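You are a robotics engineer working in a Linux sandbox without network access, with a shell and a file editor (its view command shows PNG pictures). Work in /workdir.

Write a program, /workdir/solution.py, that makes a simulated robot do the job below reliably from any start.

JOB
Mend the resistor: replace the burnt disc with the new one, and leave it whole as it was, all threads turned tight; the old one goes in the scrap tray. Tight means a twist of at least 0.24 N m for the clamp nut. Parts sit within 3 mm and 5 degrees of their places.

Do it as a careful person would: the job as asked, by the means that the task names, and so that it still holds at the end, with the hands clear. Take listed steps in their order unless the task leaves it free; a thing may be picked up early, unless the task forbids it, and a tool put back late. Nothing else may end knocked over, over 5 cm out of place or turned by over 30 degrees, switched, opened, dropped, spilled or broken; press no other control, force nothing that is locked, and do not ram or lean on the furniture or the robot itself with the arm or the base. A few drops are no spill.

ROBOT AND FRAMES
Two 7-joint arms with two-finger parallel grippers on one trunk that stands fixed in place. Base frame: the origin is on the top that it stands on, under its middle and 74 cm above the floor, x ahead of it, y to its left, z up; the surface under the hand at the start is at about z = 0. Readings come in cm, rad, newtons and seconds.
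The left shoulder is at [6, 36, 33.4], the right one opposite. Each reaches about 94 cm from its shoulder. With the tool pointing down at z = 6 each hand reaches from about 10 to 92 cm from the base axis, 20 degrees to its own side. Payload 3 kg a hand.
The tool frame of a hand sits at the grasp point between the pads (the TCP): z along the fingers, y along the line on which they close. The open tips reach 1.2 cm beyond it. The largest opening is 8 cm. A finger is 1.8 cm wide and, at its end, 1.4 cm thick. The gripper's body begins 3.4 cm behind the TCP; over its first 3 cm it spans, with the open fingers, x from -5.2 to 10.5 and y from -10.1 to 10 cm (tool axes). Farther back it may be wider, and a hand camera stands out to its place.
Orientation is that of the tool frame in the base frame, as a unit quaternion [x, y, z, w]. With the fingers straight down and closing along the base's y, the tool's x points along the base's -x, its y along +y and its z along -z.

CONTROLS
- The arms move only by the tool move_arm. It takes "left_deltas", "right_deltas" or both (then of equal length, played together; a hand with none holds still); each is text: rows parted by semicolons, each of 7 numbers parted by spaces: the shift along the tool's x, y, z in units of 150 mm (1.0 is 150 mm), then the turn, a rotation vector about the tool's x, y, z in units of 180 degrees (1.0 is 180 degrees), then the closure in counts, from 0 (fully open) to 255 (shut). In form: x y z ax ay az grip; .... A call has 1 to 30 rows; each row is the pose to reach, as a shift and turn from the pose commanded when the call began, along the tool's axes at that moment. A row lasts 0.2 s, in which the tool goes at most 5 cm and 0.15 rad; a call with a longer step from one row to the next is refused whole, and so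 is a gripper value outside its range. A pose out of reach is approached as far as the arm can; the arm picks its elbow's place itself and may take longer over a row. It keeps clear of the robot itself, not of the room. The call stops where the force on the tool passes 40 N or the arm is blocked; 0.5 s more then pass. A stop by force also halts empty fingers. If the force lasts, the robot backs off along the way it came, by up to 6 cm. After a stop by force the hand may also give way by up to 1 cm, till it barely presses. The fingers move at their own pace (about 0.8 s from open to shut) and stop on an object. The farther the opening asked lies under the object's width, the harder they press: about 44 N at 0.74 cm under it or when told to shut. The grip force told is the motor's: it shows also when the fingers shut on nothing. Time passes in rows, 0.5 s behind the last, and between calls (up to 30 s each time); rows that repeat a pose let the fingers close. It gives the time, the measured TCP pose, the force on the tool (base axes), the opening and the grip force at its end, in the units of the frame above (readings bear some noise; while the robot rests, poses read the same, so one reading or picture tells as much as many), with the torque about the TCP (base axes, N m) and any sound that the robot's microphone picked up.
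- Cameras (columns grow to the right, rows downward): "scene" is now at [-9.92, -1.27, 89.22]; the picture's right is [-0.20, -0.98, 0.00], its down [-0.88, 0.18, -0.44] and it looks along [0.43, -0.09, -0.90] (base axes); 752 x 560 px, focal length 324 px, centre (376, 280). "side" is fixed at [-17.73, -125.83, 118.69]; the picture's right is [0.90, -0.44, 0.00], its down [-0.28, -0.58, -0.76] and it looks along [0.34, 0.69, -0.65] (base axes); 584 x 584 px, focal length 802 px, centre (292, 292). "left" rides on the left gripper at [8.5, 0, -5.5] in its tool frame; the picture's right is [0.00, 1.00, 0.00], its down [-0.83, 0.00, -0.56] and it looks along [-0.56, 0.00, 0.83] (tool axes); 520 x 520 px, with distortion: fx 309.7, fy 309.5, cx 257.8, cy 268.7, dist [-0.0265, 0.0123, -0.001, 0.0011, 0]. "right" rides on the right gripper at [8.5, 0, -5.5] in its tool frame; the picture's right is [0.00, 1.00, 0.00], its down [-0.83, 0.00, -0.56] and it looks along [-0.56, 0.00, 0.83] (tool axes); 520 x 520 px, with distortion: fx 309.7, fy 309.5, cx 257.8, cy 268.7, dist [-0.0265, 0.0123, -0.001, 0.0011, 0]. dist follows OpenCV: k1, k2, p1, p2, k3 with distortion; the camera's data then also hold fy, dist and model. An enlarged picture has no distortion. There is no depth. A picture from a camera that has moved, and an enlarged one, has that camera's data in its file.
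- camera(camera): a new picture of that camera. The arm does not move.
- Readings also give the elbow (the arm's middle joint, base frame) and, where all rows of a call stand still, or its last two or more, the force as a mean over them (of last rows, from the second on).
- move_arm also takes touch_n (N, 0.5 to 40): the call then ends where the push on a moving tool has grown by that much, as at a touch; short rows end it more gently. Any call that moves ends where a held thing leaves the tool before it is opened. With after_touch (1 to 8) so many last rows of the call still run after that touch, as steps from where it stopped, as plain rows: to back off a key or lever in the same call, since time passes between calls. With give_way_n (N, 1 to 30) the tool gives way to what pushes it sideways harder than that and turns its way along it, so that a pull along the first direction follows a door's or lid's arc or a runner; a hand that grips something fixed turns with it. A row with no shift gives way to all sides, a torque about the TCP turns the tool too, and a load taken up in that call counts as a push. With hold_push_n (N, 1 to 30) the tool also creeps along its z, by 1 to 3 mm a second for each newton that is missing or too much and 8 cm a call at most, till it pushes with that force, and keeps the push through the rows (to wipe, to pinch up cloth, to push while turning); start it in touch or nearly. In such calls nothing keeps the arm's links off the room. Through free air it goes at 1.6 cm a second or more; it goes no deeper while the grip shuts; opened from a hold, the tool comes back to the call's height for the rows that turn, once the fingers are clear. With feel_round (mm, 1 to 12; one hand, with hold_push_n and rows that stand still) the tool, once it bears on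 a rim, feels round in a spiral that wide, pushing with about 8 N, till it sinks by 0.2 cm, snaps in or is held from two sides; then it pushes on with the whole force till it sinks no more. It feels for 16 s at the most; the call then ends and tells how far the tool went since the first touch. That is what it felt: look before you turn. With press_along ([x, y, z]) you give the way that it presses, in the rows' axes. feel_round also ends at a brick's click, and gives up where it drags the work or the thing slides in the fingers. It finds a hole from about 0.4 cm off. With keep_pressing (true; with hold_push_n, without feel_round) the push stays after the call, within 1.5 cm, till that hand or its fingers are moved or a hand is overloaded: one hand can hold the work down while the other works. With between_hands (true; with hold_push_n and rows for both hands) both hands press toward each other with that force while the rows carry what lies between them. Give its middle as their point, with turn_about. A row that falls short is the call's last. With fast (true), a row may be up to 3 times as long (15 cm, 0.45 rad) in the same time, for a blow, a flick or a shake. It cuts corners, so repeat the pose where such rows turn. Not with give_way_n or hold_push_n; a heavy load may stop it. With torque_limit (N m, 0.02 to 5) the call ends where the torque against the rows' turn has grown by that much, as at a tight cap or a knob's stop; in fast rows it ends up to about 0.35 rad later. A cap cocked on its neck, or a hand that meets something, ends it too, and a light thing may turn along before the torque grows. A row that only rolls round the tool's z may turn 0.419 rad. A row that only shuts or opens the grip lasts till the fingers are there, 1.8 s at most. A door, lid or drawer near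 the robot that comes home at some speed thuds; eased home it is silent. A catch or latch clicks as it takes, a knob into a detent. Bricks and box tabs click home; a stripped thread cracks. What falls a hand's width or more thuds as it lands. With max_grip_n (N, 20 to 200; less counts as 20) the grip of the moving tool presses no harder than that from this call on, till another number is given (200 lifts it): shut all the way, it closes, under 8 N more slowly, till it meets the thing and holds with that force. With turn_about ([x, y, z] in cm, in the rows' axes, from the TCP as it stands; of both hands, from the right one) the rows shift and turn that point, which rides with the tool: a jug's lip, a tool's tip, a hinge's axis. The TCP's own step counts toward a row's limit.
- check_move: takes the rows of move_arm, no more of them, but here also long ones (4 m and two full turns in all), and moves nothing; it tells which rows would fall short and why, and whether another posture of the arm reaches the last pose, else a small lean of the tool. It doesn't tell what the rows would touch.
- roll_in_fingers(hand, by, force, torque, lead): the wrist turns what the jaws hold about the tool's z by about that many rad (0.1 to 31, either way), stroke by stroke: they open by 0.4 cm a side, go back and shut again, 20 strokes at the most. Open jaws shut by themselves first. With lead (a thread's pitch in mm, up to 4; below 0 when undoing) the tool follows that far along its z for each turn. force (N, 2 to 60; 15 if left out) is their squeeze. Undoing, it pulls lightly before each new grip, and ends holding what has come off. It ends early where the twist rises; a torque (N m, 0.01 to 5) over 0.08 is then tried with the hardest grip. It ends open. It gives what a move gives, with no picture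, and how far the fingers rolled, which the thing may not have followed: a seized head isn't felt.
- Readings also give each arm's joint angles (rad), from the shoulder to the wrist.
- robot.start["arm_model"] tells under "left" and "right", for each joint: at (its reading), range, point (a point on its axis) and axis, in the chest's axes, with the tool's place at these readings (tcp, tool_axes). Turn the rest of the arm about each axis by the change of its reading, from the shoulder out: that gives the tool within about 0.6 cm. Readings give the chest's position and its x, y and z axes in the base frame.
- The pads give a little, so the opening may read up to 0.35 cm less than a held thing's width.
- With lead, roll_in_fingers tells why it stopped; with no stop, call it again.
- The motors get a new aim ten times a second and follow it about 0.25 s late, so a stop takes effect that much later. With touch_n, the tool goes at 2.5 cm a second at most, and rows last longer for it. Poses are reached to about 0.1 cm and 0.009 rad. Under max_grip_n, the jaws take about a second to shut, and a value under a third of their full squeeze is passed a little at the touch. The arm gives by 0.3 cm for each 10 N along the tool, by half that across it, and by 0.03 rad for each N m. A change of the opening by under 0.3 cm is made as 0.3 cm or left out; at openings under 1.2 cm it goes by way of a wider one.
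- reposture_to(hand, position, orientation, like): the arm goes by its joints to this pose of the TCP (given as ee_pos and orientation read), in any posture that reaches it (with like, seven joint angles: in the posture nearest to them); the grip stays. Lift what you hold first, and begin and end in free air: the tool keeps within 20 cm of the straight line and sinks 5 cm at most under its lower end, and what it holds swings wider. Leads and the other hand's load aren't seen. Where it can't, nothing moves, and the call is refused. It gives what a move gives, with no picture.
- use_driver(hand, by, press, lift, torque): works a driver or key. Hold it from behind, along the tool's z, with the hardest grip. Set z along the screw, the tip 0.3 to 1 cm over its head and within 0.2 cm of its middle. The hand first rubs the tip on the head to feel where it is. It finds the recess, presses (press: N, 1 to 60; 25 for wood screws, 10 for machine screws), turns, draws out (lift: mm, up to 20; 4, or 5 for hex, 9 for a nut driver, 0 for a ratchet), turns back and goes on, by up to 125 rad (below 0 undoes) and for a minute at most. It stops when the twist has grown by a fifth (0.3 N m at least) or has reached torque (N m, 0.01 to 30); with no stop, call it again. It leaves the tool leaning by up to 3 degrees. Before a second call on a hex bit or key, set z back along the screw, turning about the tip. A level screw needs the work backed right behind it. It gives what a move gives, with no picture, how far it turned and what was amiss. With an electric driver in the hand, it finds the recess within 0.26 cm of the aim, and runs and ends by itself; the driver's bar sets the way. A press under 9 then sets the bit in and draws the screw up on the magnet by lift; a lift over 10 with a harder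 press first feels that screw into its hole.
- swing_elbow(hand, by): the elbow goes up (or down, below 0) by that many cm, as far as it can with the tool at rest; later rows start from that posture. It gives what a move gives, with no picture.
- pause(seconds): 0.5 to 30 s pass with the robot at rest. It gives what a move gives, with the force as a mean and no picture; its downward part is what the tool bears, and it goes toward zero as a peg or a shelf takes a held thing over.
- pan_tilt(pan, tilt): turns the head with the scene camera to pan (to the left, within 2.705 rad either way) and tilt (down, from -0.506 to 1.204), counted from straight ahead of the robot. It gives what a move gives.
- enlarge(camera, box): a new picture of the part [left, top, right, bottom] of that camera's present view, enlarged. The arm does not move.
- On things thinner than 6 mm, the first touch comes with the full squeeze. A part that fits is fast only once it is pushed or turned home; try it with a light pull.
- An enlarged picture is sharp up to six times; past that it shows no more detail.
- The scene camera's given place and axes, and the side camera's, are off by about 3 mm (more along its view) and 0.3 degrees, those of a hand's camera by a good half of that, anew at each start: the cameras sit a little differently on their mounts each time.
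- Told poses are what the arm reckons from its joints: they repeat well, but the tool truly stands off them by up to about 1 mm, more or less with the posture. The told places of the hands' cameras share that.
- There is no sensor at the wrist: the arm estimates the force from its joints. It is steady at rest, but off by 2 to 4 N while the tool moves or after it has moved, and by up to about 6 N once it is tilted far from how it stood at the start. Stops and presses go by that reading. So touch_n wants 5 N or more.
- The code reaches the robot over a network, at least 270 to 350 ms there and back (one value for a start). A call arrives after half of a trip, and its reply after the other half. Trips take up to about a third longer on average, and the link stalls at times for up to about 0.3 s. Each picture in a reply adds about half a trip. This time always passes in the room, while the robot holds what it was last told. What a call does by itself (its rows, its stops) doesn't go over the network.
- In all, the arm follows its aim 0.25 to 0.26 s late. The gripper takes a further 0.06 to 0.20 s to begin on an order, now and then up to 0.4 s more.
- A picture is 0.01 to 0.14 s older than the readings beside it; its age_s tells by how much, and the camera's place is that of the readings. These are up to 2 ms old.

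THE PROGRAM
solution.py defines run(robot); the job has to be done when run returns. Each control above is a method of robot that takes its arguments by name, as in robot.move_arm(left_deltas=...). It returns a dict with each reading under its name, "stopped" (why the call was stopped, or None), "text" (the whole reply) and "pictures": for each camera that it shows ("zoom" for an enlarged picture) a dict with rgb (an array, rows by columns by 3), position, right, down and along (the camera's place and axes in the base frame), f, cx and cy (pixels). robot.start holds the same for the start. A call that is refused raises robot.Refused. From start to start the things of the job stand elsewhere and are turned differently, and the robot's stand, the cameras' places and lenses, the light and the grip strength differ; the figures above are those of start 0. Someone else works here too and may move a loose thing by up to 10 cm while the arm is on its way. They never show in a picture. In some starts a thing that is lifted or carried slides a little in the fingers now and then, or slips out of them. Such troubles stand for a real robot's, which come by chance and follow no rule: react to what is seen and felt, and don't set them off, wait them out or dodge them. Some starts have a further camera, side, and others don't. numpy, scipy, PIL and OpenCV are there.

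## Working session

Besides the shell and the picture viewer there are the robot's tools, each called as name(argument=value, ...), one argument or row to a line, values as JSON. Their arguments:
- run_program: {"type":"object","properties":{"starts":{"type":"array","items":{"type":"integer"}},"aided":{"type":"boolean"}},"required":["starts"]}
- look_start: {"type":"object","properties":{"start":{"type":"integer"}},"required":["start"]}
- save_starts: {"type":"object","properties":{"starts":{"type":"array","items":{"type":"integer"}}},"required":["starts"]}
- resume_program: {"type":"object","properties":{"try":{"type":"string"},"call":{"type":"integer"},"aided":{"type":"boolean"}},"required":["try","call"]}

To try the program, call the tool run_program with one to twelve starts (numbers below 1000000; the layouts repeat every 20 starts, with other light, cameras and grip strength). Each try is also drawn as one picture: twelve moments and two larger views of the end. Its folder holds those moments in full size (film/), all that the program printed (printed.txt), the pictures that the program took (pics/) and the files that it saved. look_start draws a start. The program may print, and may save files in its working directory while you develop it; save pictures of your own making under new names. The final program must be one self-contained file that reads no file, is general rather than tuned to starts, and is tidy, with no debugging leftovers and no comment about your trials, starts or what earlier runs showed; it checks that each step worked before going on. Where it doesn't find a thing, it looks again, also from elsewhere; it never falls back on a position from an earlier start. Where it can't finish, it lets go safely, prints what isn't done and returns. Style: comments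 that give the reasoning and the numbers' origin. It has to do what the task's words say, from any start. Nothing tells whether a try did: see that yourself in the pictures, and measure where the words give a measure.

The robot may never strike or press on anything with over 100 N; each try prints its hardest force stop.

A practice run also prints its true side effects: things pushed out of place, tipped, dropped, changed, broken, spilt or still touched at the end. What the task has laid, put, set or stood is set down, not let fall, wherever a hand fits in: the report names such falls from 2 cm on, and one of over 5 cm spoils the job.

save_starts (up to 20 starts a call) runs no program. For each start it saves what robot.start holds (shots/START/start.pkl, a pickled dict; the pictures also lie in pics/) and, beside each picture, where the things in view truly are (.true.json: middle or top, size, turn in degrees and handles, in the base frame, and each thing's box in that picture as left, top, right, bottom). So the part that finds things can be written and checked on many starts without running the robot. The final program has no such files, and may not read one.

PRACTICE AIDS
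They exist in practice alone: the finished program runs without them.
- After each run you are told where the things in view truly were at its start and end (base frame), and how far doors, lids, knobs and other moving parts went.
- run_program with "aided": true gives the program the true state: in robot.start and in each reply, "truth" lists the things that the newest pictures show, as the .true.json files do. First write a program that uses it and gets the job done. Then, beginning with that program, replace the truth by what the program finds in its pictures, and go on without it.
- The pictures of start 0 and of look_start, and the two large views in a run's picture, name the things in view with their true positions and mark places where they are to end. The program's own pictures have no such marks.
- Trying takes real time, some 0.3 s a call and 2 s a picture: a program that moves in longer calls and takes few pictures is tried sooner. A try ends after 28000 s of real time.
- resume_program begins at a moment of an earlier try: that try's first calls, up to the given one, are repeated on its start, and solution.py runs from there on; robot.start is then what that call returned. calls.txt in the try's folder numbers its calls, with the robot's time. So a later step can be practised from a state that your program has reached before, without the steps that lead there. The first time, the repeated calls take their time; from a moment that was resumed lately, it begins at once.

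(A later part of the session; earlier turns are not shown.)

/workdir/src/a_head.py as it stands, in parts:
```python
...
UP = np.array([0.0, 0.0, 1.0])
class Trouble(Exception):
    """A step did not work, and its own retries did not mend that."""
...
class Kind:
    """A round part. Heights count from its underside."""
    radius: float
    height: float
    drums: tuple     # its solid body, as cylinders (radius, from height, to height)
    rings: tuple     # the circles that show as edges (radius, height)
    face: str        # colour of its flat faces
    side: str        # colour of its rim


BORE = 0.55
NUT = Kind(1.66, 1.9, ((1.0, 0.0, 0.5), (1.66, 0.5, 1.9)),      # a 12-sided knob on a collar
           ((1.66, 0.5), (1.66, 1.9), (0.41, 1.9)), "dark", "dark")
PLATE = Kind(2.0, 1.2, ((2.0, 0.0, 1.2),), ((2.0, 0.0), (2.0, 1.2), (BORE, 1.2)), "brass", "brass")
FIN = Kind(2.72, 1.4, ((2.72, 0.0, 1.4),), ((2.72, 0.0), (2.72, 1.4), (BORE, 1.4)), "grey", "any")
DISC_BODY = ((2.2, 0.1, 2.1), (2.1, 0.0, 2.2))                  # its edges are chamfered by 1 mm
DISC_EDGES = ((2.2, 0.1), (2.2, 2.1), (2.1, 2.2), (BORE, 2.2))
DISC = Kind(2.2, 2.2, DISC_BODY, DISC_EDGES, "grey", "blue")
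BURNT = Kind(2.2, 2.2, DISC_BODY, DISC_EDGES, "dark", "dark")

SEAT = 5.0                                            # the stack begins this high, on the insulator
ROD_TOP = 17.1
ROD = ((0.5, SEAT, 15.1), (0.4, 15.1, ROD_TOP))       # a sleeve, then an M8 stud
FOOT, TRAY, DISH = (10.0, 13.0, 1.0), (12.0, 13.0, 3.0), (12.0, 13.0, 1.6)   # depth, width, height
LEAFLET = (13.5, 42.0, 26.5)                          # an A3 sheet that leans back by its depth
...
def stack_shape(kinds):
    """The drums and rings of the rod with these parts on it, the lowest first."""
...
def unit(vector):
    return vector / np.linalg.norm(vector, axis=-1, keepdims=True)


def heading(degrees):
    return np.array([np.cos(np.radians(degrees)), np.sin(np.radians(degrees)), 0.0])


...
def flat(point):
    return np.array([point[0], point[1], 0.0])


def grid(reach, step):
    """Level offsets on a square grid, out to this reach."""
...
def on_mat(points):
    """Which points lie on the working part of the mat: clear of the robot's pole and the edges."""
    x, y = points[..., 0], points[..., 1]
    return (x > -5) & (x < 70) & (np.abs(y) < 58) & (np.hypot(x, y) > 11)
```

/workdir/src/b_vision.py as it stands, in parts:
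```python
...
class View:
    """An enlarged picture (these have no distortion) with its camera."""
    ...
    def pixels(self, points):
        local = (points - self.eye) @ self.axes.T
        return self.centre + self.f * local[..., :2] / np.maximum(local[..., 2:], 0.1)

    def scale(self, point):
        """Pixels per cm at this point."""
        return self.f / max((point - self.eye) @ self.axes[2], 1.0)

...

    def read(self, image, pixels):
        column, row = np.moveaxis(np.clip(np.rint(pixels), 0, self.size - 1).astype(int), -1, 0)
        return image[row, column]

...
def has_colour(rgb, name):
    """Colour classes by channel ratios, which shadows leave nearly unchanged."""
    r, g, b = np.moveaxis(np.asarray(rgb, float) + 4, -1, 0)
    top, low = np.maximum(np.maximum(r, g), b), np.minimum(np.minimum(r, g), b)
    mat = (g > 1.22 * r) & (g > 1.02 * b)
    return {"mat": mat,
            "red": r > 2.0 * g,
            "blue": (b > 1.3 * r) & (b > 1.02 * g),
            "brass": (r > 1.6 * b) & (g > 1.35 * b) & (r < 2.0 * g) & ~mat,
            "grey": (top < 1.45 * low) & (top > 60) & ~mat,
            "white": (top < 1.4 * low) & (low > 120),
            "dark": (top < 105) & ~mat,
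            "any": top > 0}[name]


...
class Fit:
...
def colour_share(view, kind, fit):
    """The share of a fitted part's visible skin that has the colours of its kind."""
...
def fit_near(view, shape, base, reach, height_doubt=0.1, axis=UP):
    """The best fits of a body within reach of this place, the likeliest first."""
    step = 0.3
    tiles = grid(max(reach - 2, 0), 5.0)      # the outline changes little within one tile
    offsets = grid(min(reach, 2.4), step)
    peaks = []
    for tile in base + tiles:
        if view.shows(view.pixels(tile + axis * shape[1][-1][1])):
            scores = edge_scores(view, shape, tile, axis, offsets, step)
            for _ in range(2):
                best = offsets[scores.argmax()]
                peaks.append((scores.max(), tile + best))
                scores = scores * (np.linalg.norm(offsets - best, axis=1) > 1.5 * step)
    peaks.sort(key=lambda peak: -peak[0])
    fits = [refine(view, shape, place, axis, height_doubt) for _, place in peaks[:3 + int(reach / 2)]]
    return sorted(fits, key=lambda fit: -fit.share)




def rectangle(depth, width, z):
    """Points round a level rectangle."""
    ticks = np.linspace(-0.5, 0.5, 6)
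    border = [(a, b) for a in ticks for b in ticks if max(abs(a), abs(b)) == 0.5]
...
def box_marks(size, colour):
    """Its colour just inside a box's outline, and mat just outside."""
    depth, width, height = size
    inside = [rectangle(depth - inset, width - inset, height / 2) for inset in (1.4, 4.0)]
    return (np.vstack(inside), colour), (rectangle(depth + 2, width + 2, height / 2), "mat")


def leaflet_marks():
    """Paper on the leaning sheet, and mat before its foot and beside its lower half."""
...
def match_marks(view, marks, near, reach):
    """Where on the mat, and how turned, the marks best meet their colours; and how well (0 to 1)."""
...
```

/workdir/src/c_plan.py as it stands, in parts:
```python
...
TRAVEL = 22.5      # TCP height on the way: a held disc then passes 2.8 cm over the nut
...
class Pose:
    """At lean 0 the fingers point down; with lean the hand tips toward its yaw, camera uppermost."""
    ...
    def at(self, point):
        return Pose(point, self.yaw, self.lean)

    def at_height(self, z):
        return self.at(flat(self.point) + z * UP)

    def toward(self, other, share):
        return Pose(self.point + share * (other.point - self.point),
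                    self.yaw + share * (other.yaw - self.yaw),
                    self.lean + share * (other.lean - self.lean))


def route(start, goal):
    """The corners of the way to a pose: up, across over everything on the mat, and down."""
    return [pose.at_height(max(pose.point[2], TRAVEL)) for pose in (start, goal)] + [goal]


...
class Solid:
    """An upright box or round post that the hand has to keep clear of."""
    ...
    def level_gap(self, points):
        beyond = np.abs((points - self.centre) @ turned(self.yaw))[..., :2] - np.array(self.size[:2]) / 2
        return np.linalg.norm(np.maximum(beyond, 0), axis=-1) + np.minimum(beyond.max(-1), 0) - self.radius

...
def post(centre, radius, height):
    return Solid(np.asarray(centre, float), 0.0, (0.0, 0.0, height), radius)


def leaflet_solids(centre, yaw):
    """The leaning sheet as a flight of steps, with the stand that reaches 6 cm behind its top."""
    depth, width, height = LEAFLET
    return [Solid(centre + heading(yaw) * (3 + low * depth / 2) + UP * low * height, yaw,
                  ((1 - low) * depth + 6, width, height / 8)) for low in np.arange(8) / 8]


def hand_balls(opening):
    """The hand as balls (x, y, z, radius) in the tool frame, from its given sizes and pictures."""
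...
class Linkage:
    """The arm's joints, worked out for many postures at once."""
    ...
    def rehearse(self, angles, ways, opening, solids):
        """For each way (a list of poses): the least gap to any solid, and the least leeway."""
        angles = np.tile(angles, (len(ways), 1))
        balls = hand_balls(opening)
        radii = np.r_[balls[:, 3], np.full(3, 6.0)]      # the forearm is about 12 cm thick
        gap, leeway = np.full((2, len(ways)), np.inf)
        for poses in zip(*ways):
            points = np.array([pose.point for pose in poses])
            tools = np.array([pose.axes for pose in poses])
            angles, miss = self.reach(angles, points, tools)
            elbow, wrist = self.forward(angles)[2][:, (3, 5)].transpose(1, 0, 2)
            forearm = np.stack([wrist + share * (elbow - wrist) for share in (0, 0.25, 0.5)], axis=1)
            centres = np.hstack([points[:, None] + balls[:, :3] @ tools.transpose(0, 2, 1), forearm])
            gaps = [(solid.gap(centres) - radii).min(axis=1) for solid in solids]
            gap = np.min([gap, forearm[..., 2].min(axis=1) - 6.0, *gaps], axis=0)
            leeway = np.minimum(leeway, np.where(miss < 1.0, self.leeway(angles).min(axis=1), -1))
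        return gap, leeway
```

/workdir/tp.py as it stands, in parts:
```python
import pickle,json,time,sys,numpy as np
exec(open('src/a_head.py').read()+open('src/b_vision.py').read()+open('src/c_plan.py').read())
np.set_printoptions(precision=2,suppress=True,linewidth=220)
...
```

```bash
cd /workdir && python3 - <<'E'
s=open('src/c_plan.py').read()
s=s.replace('''        """For each way (a list of poses): the least gap to any solid, and the least leeway."""
        angles = np.tile(angles, (len(ways), 1))
        balls = hand_balls(opening)
        radii = np.r_[balls[:, 3], np.full(3, 6.0)]      # the forearm is about 12 cm thick
''','''        """For each way (a list of poses): the least gap to any solid, and the least leeway."""
        angles = np.tile(angles, (len(ways), 1))
        balls = hand_balls(opening)
        # The forearm is 12 cm thick, and the arm may put it 2 cm from where it is reckoned here.
        radii = np.r_[balls[:, 3], np.full(3, 8.0)]
''')
s=s.replace("forearm[..., 2].min(axis=1) - 6.0","forearm[..., 2].min(axis=1) - radii[-1]")
s=s.replace('''                  ((1 - low) * depth + 6, width, height / 8)) for low in np.arange(8) / 8]''','''                  ((1 - low) * depth + 6, width, height / 8), radius=1.5)
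            for low in np.arange(8) / 8]''')
s=s.replace('''    """The leaning sheet as a flight of steps, with the stand that reaches 6 cm behind its top."""''','''    """The leaning sheet as a flight of steps with a margin; its stand ends 6 cm behind its top."""''')
open('src/c_plan.py','w').write(s)
s=open('src/b_vision.py').read()
s=s.replace('"dark": (top < 105) & ~mat','"dark": (top < 92) & ~mat').replace('(top < 1.45 * low) & (top > 60) & ~mat','(top < 1.45 * low) & (top > 75) & ~mat')
s=s.replace('''    fits = [refine(view, shape, place, axis, height_doubt) for _, place in peaks[:3 + int(reach / 2)]]
    return sorted(fits, key=lambda fit: -fit.share)
''','''    fits = [refine(view, shape, place, axis, height_doubt) for _, place in peaks[:3 + int(reach / 2)]]
    if fits and height_doubt > 0.1:
        # Nearer or farther along the line of sight, the outline can catch on the wrong edges.
        best = max(fits, key=lambda fit: fit.share).base
        sight = unit(best + axis * shape[1][-1][1] - view.eye)
        fits += [refine(view, shape, best + sight * by, axis, height_doubt)
                 for by in (-0.6, -0.3, 0.3, 0.6)]
    return sorted(fits, key=lambda fit: -fit.share)
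''')
s=s.replace('''    def read(self, image, pixels):''','''    def box_round(self, point, radius):
        """The part of this picture to enlarge; beyond six times there is no more detail."""
        half = self.size * np.clip(radius * self.scale(point) / self.size[1], 1 / 12, 1 / 2)
        middle = np.clip(self.pixels(point), half, self.size - half)
        return np.rint(np.r_[middle - half, middle + half]).astype(int).tolist()

    def read(self, image, pixels):''')
open('src/b_vision.py','w').write(s)
E
cat > src/d_arm.py <<'E'


# ----------------------------------------------------------------------------------------------
# Moving
# ----------------------------------------------------------------------------------------------

ROW_SHIFT, ROW_TURN, ROW_ROLL = 4.5, 0.135, 0.4     # cm and rad: a little under the limits of a row
CALL_ROWS = 23                                      # keeps the turn of one call under 180 degrees
TOUCH = 6.0                                         # N: above the 2 to 4 N by which the reading errs


class Arm:
    """One arm with its gripper and hand camera."""

    def __init__(self, robot, side):
        self.robot, self.side, self.reply = robot, side, robot.start
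        self.linkage = Linkage(robot.start, side)
        self.first_view = View(robot.start["pictures"][side])
        self.first_point, self.first_axes = self.point, self.axes
        self.camera_error = np.zeros(3)      # in the tool frame: by this it sees things out of place
        self.opening = float(self.reading("gripper_width"))
        self.held_width = 0.0
        self.last_yaw = 0.0

    def reading(self, name):
        return np.array(self.reply[f"{self.side}_{name}"], float)

    @property
    def point(self):
        return self.reading("ee_pos")

    @property
    def axes(self):
        return Rotation.from_quat(self.reading("orientation")).as_matrix()

    @property
    def pose(self):
        """The measured pose; its yaw counts on past 180 degrees, as the wrist does."""
        _, across, along = self.axes.T
        yaw = np.degrees(np.arctan2(-across[0], across[1]))
        yaw = self.last_yaw + (yaw - self.last_yaw + 180) % 360 - 180
        return Pose(self.point, yaw, np.degrees(np.arctan2(-along @ heading(yaw), -along[2])))

    def play(self, rows, **options):
        """Run rows (shift in cm, turn in rad); True unless an asked touch or twist ended them."""
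        closure = round(255 * (1 - self.opening / 8))
        text = "; ".join(" ".join(f"{n:.5f}" for n in (*np.divide(shift, 15), *np.divide(turn, np.pi)))
                         + f" {closure}" for shift, turn in rows)
        self.reply = self.robot.move_arm(**{f"{self.side}_deltas": text}, **options)
        self.last_yaw = self.pose.yaw
        if self.reading("gripper_width") < self.held_width - 1.0:
            self.held_width = 0.0
            raise Slipped
        if self.reply["stopped"] and not options:
            raise Trouble(f"the arm was stopped ({self.reply['stopped']})")
        return not self.reply["stopped"]

    def follow(self, poses, **options):
        point, axes = self.point, self.axes
        self.last_yaw = (self.pose.yaw + poses[-1].yaw) / 2
        return self.play([((pose.point - point) @ axes, Rotation.from_matrix(axes.T @ pose.axes).as_rotvec())
                          for pose in poses], **options)

    def move(self, *goals, step=ROW_SHIFT, **options):
        """Go straight through these poses; True unless an asked touch ended the move."""
        goals = list(goals)
        while goals:
            poses = [self.pose]
            while goals and len(poses) <= CALL_ROWS:
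                last, goal, room = poses[-1], goals[0], CALL_ROWS + 1 - len(poses)
                turn = np.radians(np.hypot(goal.yaw - last.yaw, goal.lean - last.lean))
                count = int(max(np.linalg.norm(goal.point - last.point) / step, turn / ROW_TURN)) + 1
                poses += [last.toward(goal, (row + 1) / count) for row in range(min(count, room))]
                if count <= room:
                    goals.pop(0)
            if not self.follow(poses[1:], **options):
                return False
            if not options and np.linalg.norm(self.point - poses[-1].point) > 1.0:
                raise Trouble("the arm fell short of a pose")
        return True

    def travel(self, goal):
        self.move(*route(self.pose, goal))

    def settle(self, goal):
        """A move misses by up to 1 mm; small further moves take most of that out."""
        self.move(goal)
        for _ in range(2):
            if np.linalg.norm(flat(self.point - goal.point)) > 0.03:
                self.move(goal)

    def roll(self, degrees, **options):
        """Turn about the fingers' own direction; pointing down, above 0 is anticlockwise."""
        angle = np.radians(degrees)
        count = int(abs(angle) / ROW_ROLL) + 1
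        self.last_yaw = self.pose.yaw + degrees / 2
        rows = [((0, 0, 0), (0, 0, -angle * row / count)) for row in range(count + 1)]
        return self.play(rows, **options)

    def open(self, width):
        self.opening, self.held_width = min(width, 8.0), 0.0
        self.play([((0, 0, 0), (0, 0, 0))])

    def grip(self, width):
        """Shut the fingers; True if they stop on a thing of this width (the pads give a little)."""
        self.open(0.0)
        if -0.35 < self.reading("gripper_width") - width < 0.2:
            self.held_width = width
        return self.held_width > 0

    def look(self, point, radius):
        """An enlarged picture of what lies within this radius of a point."""
        as_at_first = self.first_point + self.first_axes @ ((point - self.point) @ self.axes)
        reply = self.robot.enlarge(camera=self.side, box=self.first_view.box_round(as_at_first, radius))
        return View(reply["pictures"]["zoom"], -self.axes @ self.camera_error)
E
cat > src/e_job.py <<'E'


# ----------------------------------------------------------------------------------------------
# The job
# ----------------------------------------------------------------------------------------------

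HOME = np.array([36.0, 54.0, 44.0])   # of the left hand, the right one opposite: off the head's view
LEAN = 50.0        # low on the rod the palm would hit its tip; at this lean the rod passes before it
TRAY_LEAN = 40.0   # steeper, so that the palm stays 1 cm over the tray's rim
FLOOR = 0.4        # of the tray and of the dish
GOOD_FIT = 0.7     # true fits have an edge on 0.9 of their outline, false ones on under 0.6

PITCH = 0.125      # M8
THREAD_TURNS = 6.0 # from where the thread takes to where the nut meets the plate
STROKE = 288.0     # degrees: what the wrist can turn, with 20 to spare at either end
TWIST = 0.42       # N m: well over the 0.24 asked, and under the 0.5 that turns the loose foot along


@dataclass(eq=False)
class Part:
    name: str
    kind: Kind
    where: str = "rod"           # or "mat" (the dish counts as that), "hand" or "tray"
    base: np.ndarray = None      # middle of its underside, while it lies on the mat
    lean: float = 0.0            # of the hand that can put it on the rod

    @property
    def shape(self):
        return self.kind.drums, self.kind.rings

    def hold(self, yaw, lean):
        """The TCP's place from its underside. A leaning hand keeps 3 mm back, clear of the rod."""
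        if lean > LEAN / 2:
            return UP * max(self.kind.height - 0.3, 1.65) + 0.3 * heading(yaw)
        return UP * self.kind.hold


class Job:
    def __init__(self, robot):
        self.robot = robot
        self.arm, self.idle_arm = Arm(robot, "right"), Arm(robot, "left")
        self.head = View(robot.start["pictures"]["scene"])
        self.stack = [Part(name, kind) for name, kind in (      # the order that the leaflet shows
            ("lowest disc", DISC), ("lower fin", FIN), ("middle disc", DISC), ("upper fin", FIN),
            ("top disc", DISC), ("pressure plate", PLATE), ("clamp nut", NUT))]
        self.new_disc = Part("new disc", DISC, "mat", lean=LEAN)
        self.parts = self.stack + [self.new_disc]
        self.rod = self.foot = self.tray = self.dish = self.leaflet = None

    def mend(self):
        self.idle_arm.travel(Pose(HOME, 0.0))
        self.survey()
        self.new_disc.base = self.dish.centre + FLOOR * UP
        self.calibrate()
        taken_off = []
        while not self.burnt_is_on_top():
            taken_off.append(self.stack[-1])
            self.bring(self.stack[-1], "mat")
        self.bring(self.stack[-1], "tray")
        for part in [self.new_disc] + taken_off[::-1]:
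            self.bring(part, "rod")
        self.go_home()

    def bring(self, part, goal):
        """Get a part to its goal, also where it slips away or has to be gripped anew."""
        deliver = {"mat": self.park, "tray": self.scrap, "rod": self.mount}[goal]
        for _ in range(8):
            try:
                if self.lift_off(part) if part.where == "rod" else self.pick_up(part):
                    deliver(part)
            except Slipped:
                print(f"The {part.name} slipped out of the fingers.")
                self.search(part)
            if part.where == goal:
                return
        raise Trouble(f"the {part.name} did not get to the {goal}")

    # ---- Knowing where things are ----

    def go_home(self):
        self.arm.travel(Pose(HOME * [1, -1, 1], 0.0))

    def head_look(self, point, radius):
        reply = self.robot.enlarge(camera="scene", box=self.head.box_round(point, radius))
        return View(reply["pictures"]["zoom"])

    def survey(self):
        """Find the resistor, the tray, the dish and the leaflet with the head camera."""
        self.go_home()
        middle = np.array([35.0, 0.0, 0.0])
        view = self.head_look(middle, 48.0)
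        found = []
        for name, marks in (("resistor", box_marks(FOOT, "dark")), ("tray", box_marks(TRAY, "red")),
                            ("dish", box_marks(DISH, "white")), ("leaflet", leaflet_marks())):
            centre, yaw, score = match_marks(view, marks, middle, 55.0)
            if score < 0.35:
                raise Trouble(f"the {name} was not found")
            found.append((centre, yaw))
        self.foot = Solid(*found[0], FOOT)
        self.tray = Solid(*found[1], TRAY, hollow=True)
        self.dish = Solid(*found[2], DISH, hollow=True)
        self.leaflet = leaflet_solids(*found[3])
        if self.rod is None or np.linalg.norm(self.rod - self.foot.centre) > 1.5:
            self.rod = self.foot.centre

    def floor_under(self, point):
        if self.foot.level_gap(point) < 0:
            return FOOT[2]
        return FLOOR if min(self.dish.level_gap(point), self.tray.level_gap(point)) < 0 else 0.0

    def solids(self, but=None):
        """All that the hand could knock against, except the part that it is after."""
        robot = [post((0, 0, 0), 8, 90), post((6, 36, 0), 10, 45), post((6, -36, 0), 10, 45),
                 post(HOME - 2 * UP, 13, 40)]
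        lying = [post(part.base, part.kind.radius, part.kind.height) for part in self.parts
                 if part.where == "mat" and part is not but]
        return [post(self.rod, 3.5, 17.5), self.foot, self.tray, self.dish, *self.leaflet, *robot, *lying]

    @property
    def top(self):
        """The height at which the next part will lie on the rod."""
        return SEAT + sum(part.kind.height for part in self.stack)

    def fit_stack(self, reach, height_doubt=0.05):
        """The fit of the stack as it ought to stand now, and the picture; None if it doesn't."""
        view = self.arm.look(self.rod + UP * (self.top - 1), 3.5 + reach)
        shape = stack_shape([part.kind for part in self.stack])
        fits = fit_near(view, shape, self.rod, reach, height_doubt)
        return (fits[0] if fits and fits[0].share > GOOD_FIT else None), view

    def measure_rod(self):
        """Measure where the rod stands now: its foot is loose, and slides under small forces."""
        fit, view = self.fit_stack(1.0)
        if fit is None:
            raise Trouble("the stack does not look as it should")
        # The rings have 0.5 mm of play, so the stud's own tip tells best where the rod is.
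        tip = refine(view, (ROD, STUD_TIP), flat(fit.base), UP, 0.01)
        trusted = tip.share > GOOD_FIT and np.linalg.norm(flat(tip.base - fit.base)) < 0.1
        self.rod = flat(tip.base if trusted and self.stack[-1].kind is not NUT else fit.base)
        return view

    def calibrate(self):
        """See the stack from opposite sides: the camera's error cancels in the mean of the two."""
        seen = []
        for turn, reach in ((90, 2.0), (180, 1.0), (0, 1.0)):
            self.arm.travel(Pose(self.rod + UP * TRAVEL, self.stroke_yaw + turn))
            fit, _ = self.fit_stack(reach, height_doubt=0.3)
            if fit is None:
                raise Trouble("the stack does not look as it should")
            self.rod = flat(fit.base)
            seen.append((fit.base, self.arm.axes))
        self.rod = flat(seen[1][0] + seen[2][0]) / 2
        self.arm.camera_error = np.mean([(base - self.rod) @ axes for base, axes in seen], axis=0)

    def sight(self, part, near, reach):
        """Where the part lies near this place, by the hand camera; None if it doesn't."""
        near = flat(near) + UP * self.floor_under(near)
        view = self.arm.look(near + UP * part.kind.height / 2, part.kind.radius + reach + 0.5)
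        for fit in fit_near(view, part.shape, near, reach):
            if fit.share > GOOD_FIT and colour_share(view, part.kind, fit) > 0.5:
                return fit.base
        return None

    def search(self, part):
        raise Trouble(f"the {part.name} was not found")

    # ---- Choosing poses ----

    def approach(self, part, base, lean, stand_off=0.0, at_rod=False):
        """The best pose that holds the part at this place, and its merit (below 0: none will do)."""
        start = self.arm.pose
        poses, ways = [], []
        for yaw in self.stroke_yaw + np.arange(-15, 315, 15):
            pose = Pose(base + part.hold(yaw, lean), yaw, lean)
            above = pose.at(pose.point + 7 * UP + stand_off * heading(yaw))
            first, second, _ = route(start, above)
            poses.append(pose)
            ways.append([first.toward(second, k / 8) for k in range(1, 9)]
                        + [second.toward(above, 0.5), above, above.toward(pose, 0.5), pose])
        solids = self.solids(but=part)[at_rod:]
        gap, leeway = self.arm.linkage.rehearse(self.arm.reading("joint angles"), ways,
                                                2 * part.kind.radius + 2, solids)
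        # Room beyond 1 cm and 0.5 rad is worth nothing more; then the shortest turn decides.
        merit = np.minimum(np.minimum((gap - 0.2) / 0.8, (leeway - 0.08) / 0.42), 1)
        best = np.argmax(merit - [abs(pose.yaw - start.yaw) / 1000 for pose in poses])
        return poses[best], merit[best]

    def pose_at_rod(self, part, height):
        pose, merit = self.approach(part, self.rod + UP * height, part.lean, at_rod=True)
        if merit < 0:
            raise Trouble("the hand cannot get at the rod")
        return pose

    def free_spot(self, part, lean):
        """A pose that sets the part on bare mat near the resistor, with room all round."""
        spots = self.rod + grid(36.0, 3.0)
        room = np.min([solid.level_gap(spots) for solid in self.solids(but=part)], axis=0)
        spots = spots[on_mat(spots) & (room > part.kind.radius + 3.5)]
        best = None, 0.0
        for spot in sorted(spots, key=lambda spot: np.linalg.norm(spot - self.rod))[:60]:
            best = max(best, self.approach(part, spot, lean), key=lambda choice: choice[1])
            if best[1] > 0.8:
                break
        if best[0] is None:
            raise Trouble(f"there is no room for the {part.name}")
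        return best[0]

    # ---- Taking ----

    def burnt_is_on_top(self):
        """Bring the open hand over the stack's top part, and tell whether that is the burnt disc."""
        if not self.stack:
            raise Trouble("no disc is burnt")
        part = self.stack[-1]
        if part.kind is not DISC:
            return False
        view = self.hover_over_top()
        fit = Fit(self.rod + UP * (self.top - DISC.height), UP, 1.0)
        if colour_share(view, BURNT, fit) > colour_share(view, DISC, fit):
            part.name, part.kind = "burnt disc", BURNT
        return part.kind is BURNT

    def hover_over_top(self):
        part = self.stack[-1]
        seat = self.top - part.kind.height
        part.lean = 0.0 if seat + part.kind.hold + PALM > ROD_TOP + 0.5 else LEAN
        self.arm.opening = 2 * part.kind.radius + 2
        pose = self.pose_at_rod(part, seat).at_height(TRAVEL)
        if np.linalg.norm(pose.point - self.arm.point) > 0.5 or abs(pose.lean - self.arm.pose.lean) > 2:
            self.arm.travel(pose)
        return self.measure_rod()

    def close_on(self, part, pose):
        """Come down round a part and grip it; where that fails, open and go up again."""
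        above = pose.at(pose.point + UP * (part.kind.height + 0.3))
        self.arm.move(above)
        if self.arm.move(pose, touch_n=TOUCH) and self.arm.grip(2 * part.kind.radius):
            return True
        self.arm.open(2 * part.kind.radius + 2)
        self.arm.move(above.at(above.point + 4 * UP))
        return False

    def lift_off(self, part):
        """Take the top part off the rod."""
        seat = self.top - part.kind.height
        if part.kind is NUT:
            self.undo(part, seat)
        else:
            self.hover_over_top()
            yaw = self.arm.pose.yaw
            if not self.close_on(part, Pose(self.rod + UP * seat + part.hold(yaw, part.lean), yaw, part.lean)):
                return False
        self.stack.pop()
        part.where = "hand"
        # Slowly and by feel, so that a ring that jams does not lift the resistor with it.
        clear = self.arm.pose.at_height(ROD_TOP + 0.5 + part.hold(0.0, part.lean)[2])
        for _ in range(4):
            if self.arm.move(clear, touch_n=TOUCH + 2):
                return True
        raise Trouble(f"the {part.name} sticks on the rod")

    def pick_up(self, part):
        """Take a part from where it lies. It may have been moved, so look first."""
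        pose, merit = self.approach(part, part.base, part.lean)
        if merit < 0:
            raise Trouble(f"the hand cannot get at the {part.name}")
        self.arm.opening = 2 * part.kind.radius + 2
        self.arm.travel(pose.at(pose.point + 7 * UP))
        base = self.sight(part, part.base, 2.0)
        if base is None:
            self.search(part)
            return False
        pose, part.base = pose.at(base + part.hold(pose.yaw, pose.lean)), base
        if not self.close_on(part, pose):
            return False
        part.where = "hand"
        return True

    # ---- Putting ----

    def set_down(self, part, pose):
        """Lower the part till it touches, let go, and see that it lies there."""
        self.arm.move(pose.at(pose.point - 0.8 * UP), step=0.3, touch_n=TOUCH)
        self.arm.open(2 * part.kind.radius + 1.2)
        self.arm.move(pose.at(pose.point + 7 * UP))
        self.note_place(part, self.sight(part, pose.point, 1.5))

    def note_place(self, part, base):
        if base is None:
            return self.search(part)
        part.base = base
        part.where = "tray" if part.kind is BURNT and self.tray.level_gap(base) < 0 else "mat"

    def park(self, part):
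        pose = self.free_spot(part, self.arm.pose.lean)
        self.arm.travel(pose.at(pose.point + 1.5 * UP))
        self.set_down(part, pose)

    def scrap(self, part):
        """Lay the burnt disc in the tray. The disc hides what is under it, so look from 9 cm back."""
        for _ in range(3):
            pose, merit = self.approach(part, self.tray.centre + UP * (FLOOR + 0.4), TRAY_LEAN, 9.0)
            if merit < 0:
                raise Trouble("the hand cannot get at the tray")
            self.arm.travel(pose.at(pose.point + 12 * UP + 9 * heading(pose.yaw)))
            view = self.arm.look(self.tray.centre, 14.0)
            centre, yaw, score = match_marks(view, box_marks(TRAY, "red"), self.tray.centre, 4.0)
            shift = centre - self.tray.centre
            if score > 0.5 and np.linalg.norm(shift) < 2.5:
                self.tray.centre, self.tray.yaw = centre, yaw
                pose = pose.at(pose.point + shift)
                self.arm.move(pose.at(pose.point + 6 * UP), pose.at(pose.point + 3.5 * UP))
                return self.set_down(part, pose)
            self.survey()
        raise Trouble("the tray does not stay in its place")

    def measure_grip(self, part):
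        """The held part's underside in the tool frame, and the lean that makes it level."""
        pose, axes = self.arm.pose, self.arm.axes
        base = pose.point - part.hold(pose.yaw, pose.lean)
        view = self.arm.look(base + UP * part.kind.height / 2, part.kind.radius + 1.3)
        level = fit_near(view, part.shape, base, 0.6, height_doubt=0.3)[0]
        tipped = refine(view, part.shape, level.base, UP, 0.3, hinge=axes[:, 1])
        fit = tipped if tipped.share > level.share + 0.05 else level
        tilt = np.degrees(np.arcsin(fit.axis @ heading(pose.yaw)))
        if fit.share < GOOD_FIT or abs(tilt) > 4 or np.linalg.norm(fit.base - base) > 0.4:
            return None
        return (fit.base - pose.point) @ axes, pose.lean - tilt

    def mount(self, part):
        """Put the held part on the rod. One camera measures both, so its errors cancel."""
        pose = self.pose_at_rod(part, self.top)
        if part.kind is NUT:
            pose = Pose(pose.point, self.stroke_yaw + STROKE)
        # From this far back the camera sees the stack past the held part.
        stand_off = 8.0 if part.lean else 2.0
        self.arm.travel(pose.at(self.rod + UP * TRAVEL + stand_off * heading(pose.yaw)))
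        grip = self.measure_grip(part)
        if grip is None:
            print(f"The {part.name} has slid in the fingers; setting it down to take it anew.")
            return self.park(part)
        self.measure_rod()
        level = Pose(pose.point, pose.yaw, grip[1])

        def with_underside_at(height):
            return level.at(self.rod + UP * height - level.axes @ grip[0])

        self.arm.move(with_underside_at(ROD_TOP + 2.5))
        self.arm.settle(with_underside_at(ROD_TOP + 0.4))
        if part.kind is NUT:
            seated = self.start_thread(with_underside_at)
        else:
            self.arm.move(with_underside_at(self.top - 0.03), touch_n=TOUCH + 2)
            seated = self.arm.point[2] - with_underside_at(self.top).point[2] < 0.2
        if not seated:
            print(f"The {part.name} did not go down the rod; trying again.")
            self.arm.move(self.arm.pose.at_height(TRAVEL), touch_n=2 * TOUCH)
            return self.park(part)
        self.arm.open(2 * part.kind.radius + 1.2)
        self.stack.append(part)
        part.where = "rod"
        if part.kind is NUT:
            self.tighten(part)
        self.arm.move(self.arm.pose.at_height(TRAVEL))
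        self.measure_rod()

    # ---- The nut ----

    @property
    def stroke_yaw(self):
        """Where an undoing stroke begins, so that it lies midway in the wrist's range."""
        x, y, _ = self.rod - self.arm.linkage.model["point"][0]
        return np.degrees(np.arctan2(y, x)) - 106

    def over_nut(self, underside, yaw):
        return Pose(self.rod + UP * (underside + NUT.hold), yaw)

    def holds_fast(self):
        """Try the nut with a light pull; the resistor weighs more than that."""
        pose = self.arm.pose
        return not self.arm.move(pose.at(pose.point + 0.6 * UP), step=0.1, touch_n=TOUCH + 1)

    def undo(self, nut, seat):
        """Unscrew the nut stroke by stroke, and end holding it."""
        self.arm.opening = 2 * NUT.radius + 1.2
        self.arm.travel(self.over_nut(seat + 3.0, self.stroke_yaw))
        turns = 0.0
        for stroke in range(14):
            self.arm.settle(self.over_nut(seat + PITCH * min(turns, THREAD_TURNS), self.stroke_yaw))
            if not self.arm.grip(2 * NUT.radius):
                raise Trouble("the fingers did not find the nut")
            loosening = 0.0
            if stroke == 0:
                # Pressing down keeps the loose foot from turning along while the nut is tight.
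                loosening = 45.0
                self.arm.roll(loosening, hold_push_n=12)
            self.arm.roll(STROKE - loosening)
            turns += STROKE / 360
            if turns > THREAD_TURNS and not self.holds_fast():
                return
            self.arm.opening, self.arm.held_width = 2 * NUT.radius + 0.9, 0.0
            self.arm.roll(-STROKE)
        raise Trouble("the nut does not come off")

    def start_thread(self, with_underside_at):
        """Set the nut on the stud and give it a first turn; True if the thread then holds it."""
        taking = self.top + THREAD_TURNS * PITCH
        self.arm.move(with_underside_at(taking - 0.4), step=0.2, touch_n=TOUCH)
        if self.arm.point[2] - with_underside_at(taking).point[2] > 0.25:
            return False
        self.arm.roll(-STROKE, hold_push_n=5)
        return self.holds_fast()

    def tighten(self, nut):
        """Quick strokes bring the nut near the plate; the last part is turned by feel."""
        seat = self.top - NUT.height
        left = THREAD_TURNS - STROKE / 360
        while True:
            self.arm.opening, self.arm.held_width = 2 * NUT.radius + 0.9, 0.0
            self.arm.roll(self.stroke_yaw + STROKE - self.arm.pose.yaw)
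            self.arm.settle(self.over_nut(seat + PITCH * left, self.stroke_yaw + STROKE))
            if left < STROKE / 360 + 0.2:
                break
            if not self.arm.grip(2 * NUT.radius):
                raise Trouble("the fingers did not find the nut")
            if not self.arm.roll(-STROKE, torque_limit=0.45):
                left = min(left, 1.0)
            else:
                left -= STROKE / 360
        for _ in range(4):
            self.arm.turn_by_feel(2 * np.pi)
            if self.arm.turn_by_feel(0.75, torque=TWIST):
                return
        raise Trouble("the nut did not come tight")


def run(robot):
    job = Job(robot)
    try:
        job.mend()
        print("The resistor is mended, and the burnt disc is in the scrap tray.")
    except (Trouble, robot.Refused) as trouble:
        print(f"Not done: {trouble}.")
E
python3 - <<'E'
s=open('/workdir/src/d_arm.py').read()
s=s.replace('''    def open(self, width):''','''    def turn_by_feel(self, by, **options):
        """Screw in by up to this many rad; True if the rising twist ended it. It ends open."""
        self.reply = self.robot.roll_in_fingers(hand=self.side, by=by, force=20, lead=10 * PITCH, **options)
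        self.opening, self.held_width = float(self.reading("gripper_width")), 0.0
        self.last_yaw = self.pose.yaw
        return "twist" in (self.reply["stopped"] or "")

    def open(self, width):''')
open('/workdir/src/d_arm.py','w').write(s)
s=open('/workdir/src/a_head.py').read()
s=s.replace('''    face: str        # colour of its flat faces
    side: str        # colour of its rim
''','''    face: str        # colour of its flat faces
    side: str        # colour of its rim
    hold: float      # TCP height of an upright hand: the fingertips stay off what lies under it
''')
s=s.replace('"dark", "dark")\nPLATE','"dark", "dark", 1.65)\nPLATE').replace('"brass", "brass")','"brass", "brass", 1.45)').replace('"grey", "any")','"grey", "any", 1.45)').replace('"grey", "blue")','"grey", "blue", 2.15)').replace('DISC_EDGES, "dark", "dark")','DISC_EDGES, "dark", "dark", 2.15)')
s=s.replace('''ROD = ((0.5, SEAT, 15.1), (0.4, 15.1, ROD_TOP))       # a sleeve, then an M8 stud
''','''ROD = ((0.5, SEAT, 15.3), (0.38, 15.3, ROD_TOP - 0.12))   # a sleeve, then an M8 stud
STUD_TIP = ((0.4, ROD_TOP - 0.12), (0.3, ROD_TOP))    # the two edges of its chamfer
PITCH = 0.125
''')
open('/workdir/src/a_head.py','w').write(s)
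s=open('/workdir/src/e_job.py').read()
s=s.replace("PITCH = 0.125      # M8\n","").replace("LEAN = 50.0        #","PALM = 3.4         # from the TCP back to the gripper's body\nLEAN = 50.0        #",1)
open('/workdir/src/e_job.py','w').write(s)
E
cat > src/z_dev.py <<'E'


# ---- development logging (not in the final program) ----
import pickle, time, traceback, os
from PIL import Image
np.set_printoptions(precision=2, suppress=True, linewidth=200)
_LOG = []
_N = {"call": 0, "t": 0.0, "truth": None, "pic": 0}
def log(*a):
    with open("log.txt", "a") as f: print(*a, file=f)
class _Proxy:
    def __init__(s, robot): s._r = robot; s.start = robot.start; s.Refused = robot.Refused
    def __getattr__(s, name):
        fn = getattr(s._r, name)
        def call(**kw):
            r = fn(**kw); _N["call"] += 1
            if "t" in r: _N["t"] = r["t"]
            short = {k: (v if not k.endswith("deltas") else "%d rows" % (v.count(";") + 1)) for k, v in kw.items()}
            h = "left" if "left_deltas" in kw else "right"
            extra = [l for l in r["text"].split("\n") if not l.startswith(("left", "right", "chest", "head", "t:", "stopped"))]
            if h + "_ee_pos" in r:
                log("  #%d %.1f %s %s p%s F%s Tz %s w%s j%s %s %s" % (_N["call"], _N["t"], name, short, r[h + "_ee_pos"], r[h + "_force"], r[h + "_ft_torque"][2], r[h + "_gripper_width"], np.array(r[h + "_joint angles"]), r["stopped"] or "", extra or ""))
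            else:
                log("  #%d %s %s" % (_N["call"], name, short))
            if r.get("truth"):
                log("     truth", "; ".join("%s %s %s t%s" % (t["name"], t.get("centre"), t.get("yaw"), t.get("tilt")) for t in r["truth"] if "centre" in t and t["name"] != "leaflet"))
            if r.get("pictures", {}).get("zoom"):
                pickle.dump(dict(pic=r["pictures"]["zoom"], truth=r.get("truth")), open("p%03d.pkl" % _N["call"], "wb"))
            return r
        return call
def _trace(cls, names):
    for n in names:
        def wrap(fn, n=n):
            def inner(self, *a, **k):
                if n == "bring":
                    st = {k: v for k, v in self.__dict__.items() if k not in ("robot", "arm", "idle_arm", "head")}
                    print("#%d t=%.0f bring %s -> %s" % (_N["call"], _N["t"], a[0].name, a[1]))
                log("%s(%s)" % (n, ", ".join(getattr(x, "name", None) or (str(x) if not callable(x) else "fn") for x in a)))
                out = fn(self, *a, **k)
                if n in ("calibrate",): log("   rod", self.rod.round(3).tolist(), "camera error", self.arm.camera_error.round(3).tolist())
                elif n == "measure_rod": log("   rod", self.rod.round(3).tolist())
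                elif n == "survey": log("   ", self.foot, self.tray, self.dish, self.leaflet[0])
                elif n == "fit_stack": log("   ->", out[0])
                elif out is not None and not isinstance(out, View): log("   %s ->" % n, out)
                return out
            return inner
        if hasattr(cls, n): setattr(cls, n, wrap(getattr(cls, n)))
_trace(Job, "bring survey calibrate measure_rod fit_stack sight search pose_at_rod free_spot burnt_is_on_top close_on lift_off pick_up set_down park scrap measure_grip mount holds_fast undo start_thread tighten".split())
_refine = refine
def refine(view, shape, *a, **k):
    out = _refine(view, shape, *a, **k)
    if shape[1] is STUD_TIP or k.get("hinge") is not None: log("     refine", out.base.round(3).tolist(), out.axis.round(3).tolist(), round(out.share, 2))
    return out
_fit_near = fit_near
def fit_near(view, shape, *a, **k):
    out = _fit_near(view, shape, *a, **k)
    log("     fits", [(f.base.round(3).tolist(), round(f.share, 2)) for f in out[:2]])
    return out
_run = run
def run(robot):
    try: _run(_Proxy(robot))
    except Exception: print(traceback.format_exc()[-1500:])
    print("end #%d t=%.0f" % (_N["call"], _N["t"]))
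E
cat > build.sh <<'E'
#!/bin/bash
cd /workdir
cat src/a_head.py src/b_vision.py src/c_plan.py src/d_arm.py src/e_job.py > solution.py
[ "$1" = dev ] && cat src/z_dev.py >> solution.py
python3 -c "import ast;ast.parse(open('/workdir/solution.py').read())" && wc -l solution.py
E
chmod +x build.sh && ./build.sh dev
```

```text
1148 solution.py
```

```bash
cd /workdir && python3 - <<'E'
def sub(f,a,b):
    s=open(f).read(); assert s.count(a)==1,(f,a,s.count(a)); open(f,'w').write(s.replace(a,b))
f='src/d_arm.py'
sub(f,'''        self.last_yaw = 0.0
''','')
sub(f,'''    @property
    def pose(self):
        """The measured pose; its yaw counts on past 180 degrees, as the wrist does."""
        _, across, along = self.axes.T
        yaw = np.degrees(np.arctan2(-across[0], across[1]))
        yaw = self.last_yaw + (yaw - self.last_yaw + 180) % 360 - 180
''','''    def bearing(self, point):
        """The direction from the shoulder to a point, in degrees."""
        x, y, _ = point - self.linkage.model["point"][0]
        return np.degrees(np.arctan2(y, x))

    @property
    def pose(self):
        """The measured pose. Its yaw counts on past 180 degrees: the last joint tells how far."""
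        model, (_, across, along) = self.linkage.model, self.axes.T
        wrist = self.reading("joint angles")[6] * (model["axis"][6] @ model["tool_axes"][2])
        roughly = self.bearing(self.point) - np.degrees(wrist)
        yaw = roughly + (np.degrees(np.arctan2(-across[0], across[1])) - roughly + 180) % 360 - 180
''')
s=open(f).read()
s=s.replace('''        self.last_yaw = self.pose.yaw\n''','').replace('''        self.last_yaw = (self.pose.yaw + poses[-1].yaw) / 2\n''','').replace('''        self.last_yaw = self.pose.yaw + degrees / 2\n''','').replace("-0.35 < self.reading","-0.5 < self.reading")
open(f,'w').write(s)
sub('src/a_head.py',"(0.38, 15.3, ROD_TOP - 0.12))   # a sleeve, then an M8 stud","(0.36, 15.3, ROD_TOP))      # a sleeve, then an M8 stud")
f='src/e_job.py'
sub(f,'''        x, y, _ = self.rod - self.arm.linkage.model["point"][0]
        return np.degrees(np.arctan2(y, x)) - 106
''','''        return self.arm.bearing(self.rod) - 106
''')
sub(f,'''        level = Pose(pose.point, pose.yaw, grip[1])

        def with_underside_at(height):
            return level.at(self.rod + UP * height - level.axes @ grip[0])
''','''
        def with_underside_at(height, turn=0.0):
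            level = Pose(self.rod, pose.yaw + turn, grip[1])
            return level.at(self.rod + UP * height - level.axes @ grip[0])
''')
sub(f,'''        self.arm.roll(-STROKE, hold_push_n=5)
''','''        # About the rod's axis, not the hand's: the nut may sit a little off the middle.
        self.arm.move(*[with_underside_at(taking, turn) for turn in np.linspace(0, -FIRST_TURN, 23)[1:]],
                      hold_push_n=5)
''')
sub(f,'''        left = THREAD_TURNS - STROKE / 360
        while True:
            self.arm.opening, self.arm.held_width = 2 * NUT.radius + 0.9, 0.0
            self.arm.roll(self.stroke_yaw + STROKE - self.arm.pose.yaw)
            self.arm.settle(self.over_nut(seat + PITCH * left, self.stroke_yaw + STROKE))
            if left < STROKE / 360 + 0.2:
                break
            if not self.arm.grip(2 * NUT.radius):
                raise Trouble("the fingers did not find the nut")
            if not self.arm.roll(-STROKE, torque_limit=0.45):
                left = min(left, 1.0)
            else:
                left -= STROKE / 360
''','''        left, free, start = 360 * THREAD_TURNS - FIRST_TURN, True, self.stroke_yaw + STROKE
        while True:
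            self.arm.opening, self.arm.held_width = 2 * NUT.radius + 0.9, 0.0
            self.arm.roll(start - self.arm.pose.yaw)
            self.arm.settle(self.over_nut(seat + PITCH * left / 360, start))
            if left < BY_FEEL + 60 or not free:
                break
            if not self.arm.grip(2 * NUT.radius):
                raise Trouble("the fingers did not find the nut")
            free = self.arm.roll(-min(STROKE, left - BY_FEEL), torque_limit=0.45)
            left -= start - self.arm.pose.yaw
''')
sub(f,'''TWIST = 0.42 ''','''FIRST_TURN = 160.0 # degrees: enough for the thread to hold the nut
BY_FEEL = 110.0    # degrees: more than the count of the turns can be out by
TWIST = 0.42 ''')
E
./build.sh dev
```

```text
1150 solution.py
```

run_program(
  starts=[0],
  aided=true,
)

```text
start 0: the program ran to its end; ended at 311 s after 154 calls; force stops 0; side effects: none; picture: runs/011_start0/film.png
truly, at the start (base frame, cm): blue disc middle [31.0, -5.5, 6.1], turned -90.0 degrees; cooling fin middle [31.0, -5.5, 7.9], turned -90.0 degrees; new disc middle [33.5, 28.3, 1.5], turned 18.0 degrees; cooling fin middle [31.0, -5.5, 11.5], turned -90.0 degrees; blue disc middle [31.0, -5.5, 13.3], turned -90.0 degrees; brass pressure plate middle [31.0, -5.5, 15.0], turned -90.0 degrees; clamp nut middle [31.0, -5.5, 16.5], turned -90.0 degrees; burnt disc middle [31.0, -5.5, 9.7], turned -90.0 degrees; pulse scrap top [33.0, -34.5, 0.4], turned -90.0 degrees; leaflet middle [58.9, -15.3, 13.3], turned -86.0 degrees; scrap tray middle [33.0, -34.5, 1.5], turned -90.0 degrees
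truly, at the end (base frame, cm): blue disc middle [31.1, -5.6, 6.1], turned -91.0 degrees; cooling fin middle [31.1, -5.6, 7.9], turned -91.0 degrees; new disc middle [33.8, 28.6, 1.5], turned 18.0 degrees; cooling fin middle [19.0, 0.3, 0.7], turned -3.0 degrees; blue disc middle [46.1, 12.4, 1.1], turned -93.0 degrees; brass pressure plate middle [28.1, 15.3, 0.6], turned -99.0 degrees; clamp nut middle [37.1, 12.4, 1.0], turned 155.0 degrees; burnt disc middle [32.8, -34.7, 1.5], turned -106.0 degrees; pulse scrap top [33.0, -34.5, 0.4], turned -90.0 degrees; spares dish middle [33.8, 28.6, 0.8], turned -72.0 degrees; resistor foot middle [31.0, -5.6, 8.5], turned -91.0 degrees
#10 t=24 bring clamp nut -> mat
#58 t=138 bring pressure plate -> mat
#71 t=165 bring top disc -> mat
#81 t=188 bring upper fin -> mat
#94 t=214 bring burnt disc -> tray
#106 t=236 bring new disc -> rod
Not done: the new disc did not get to the rod.
end #154 t=311
```

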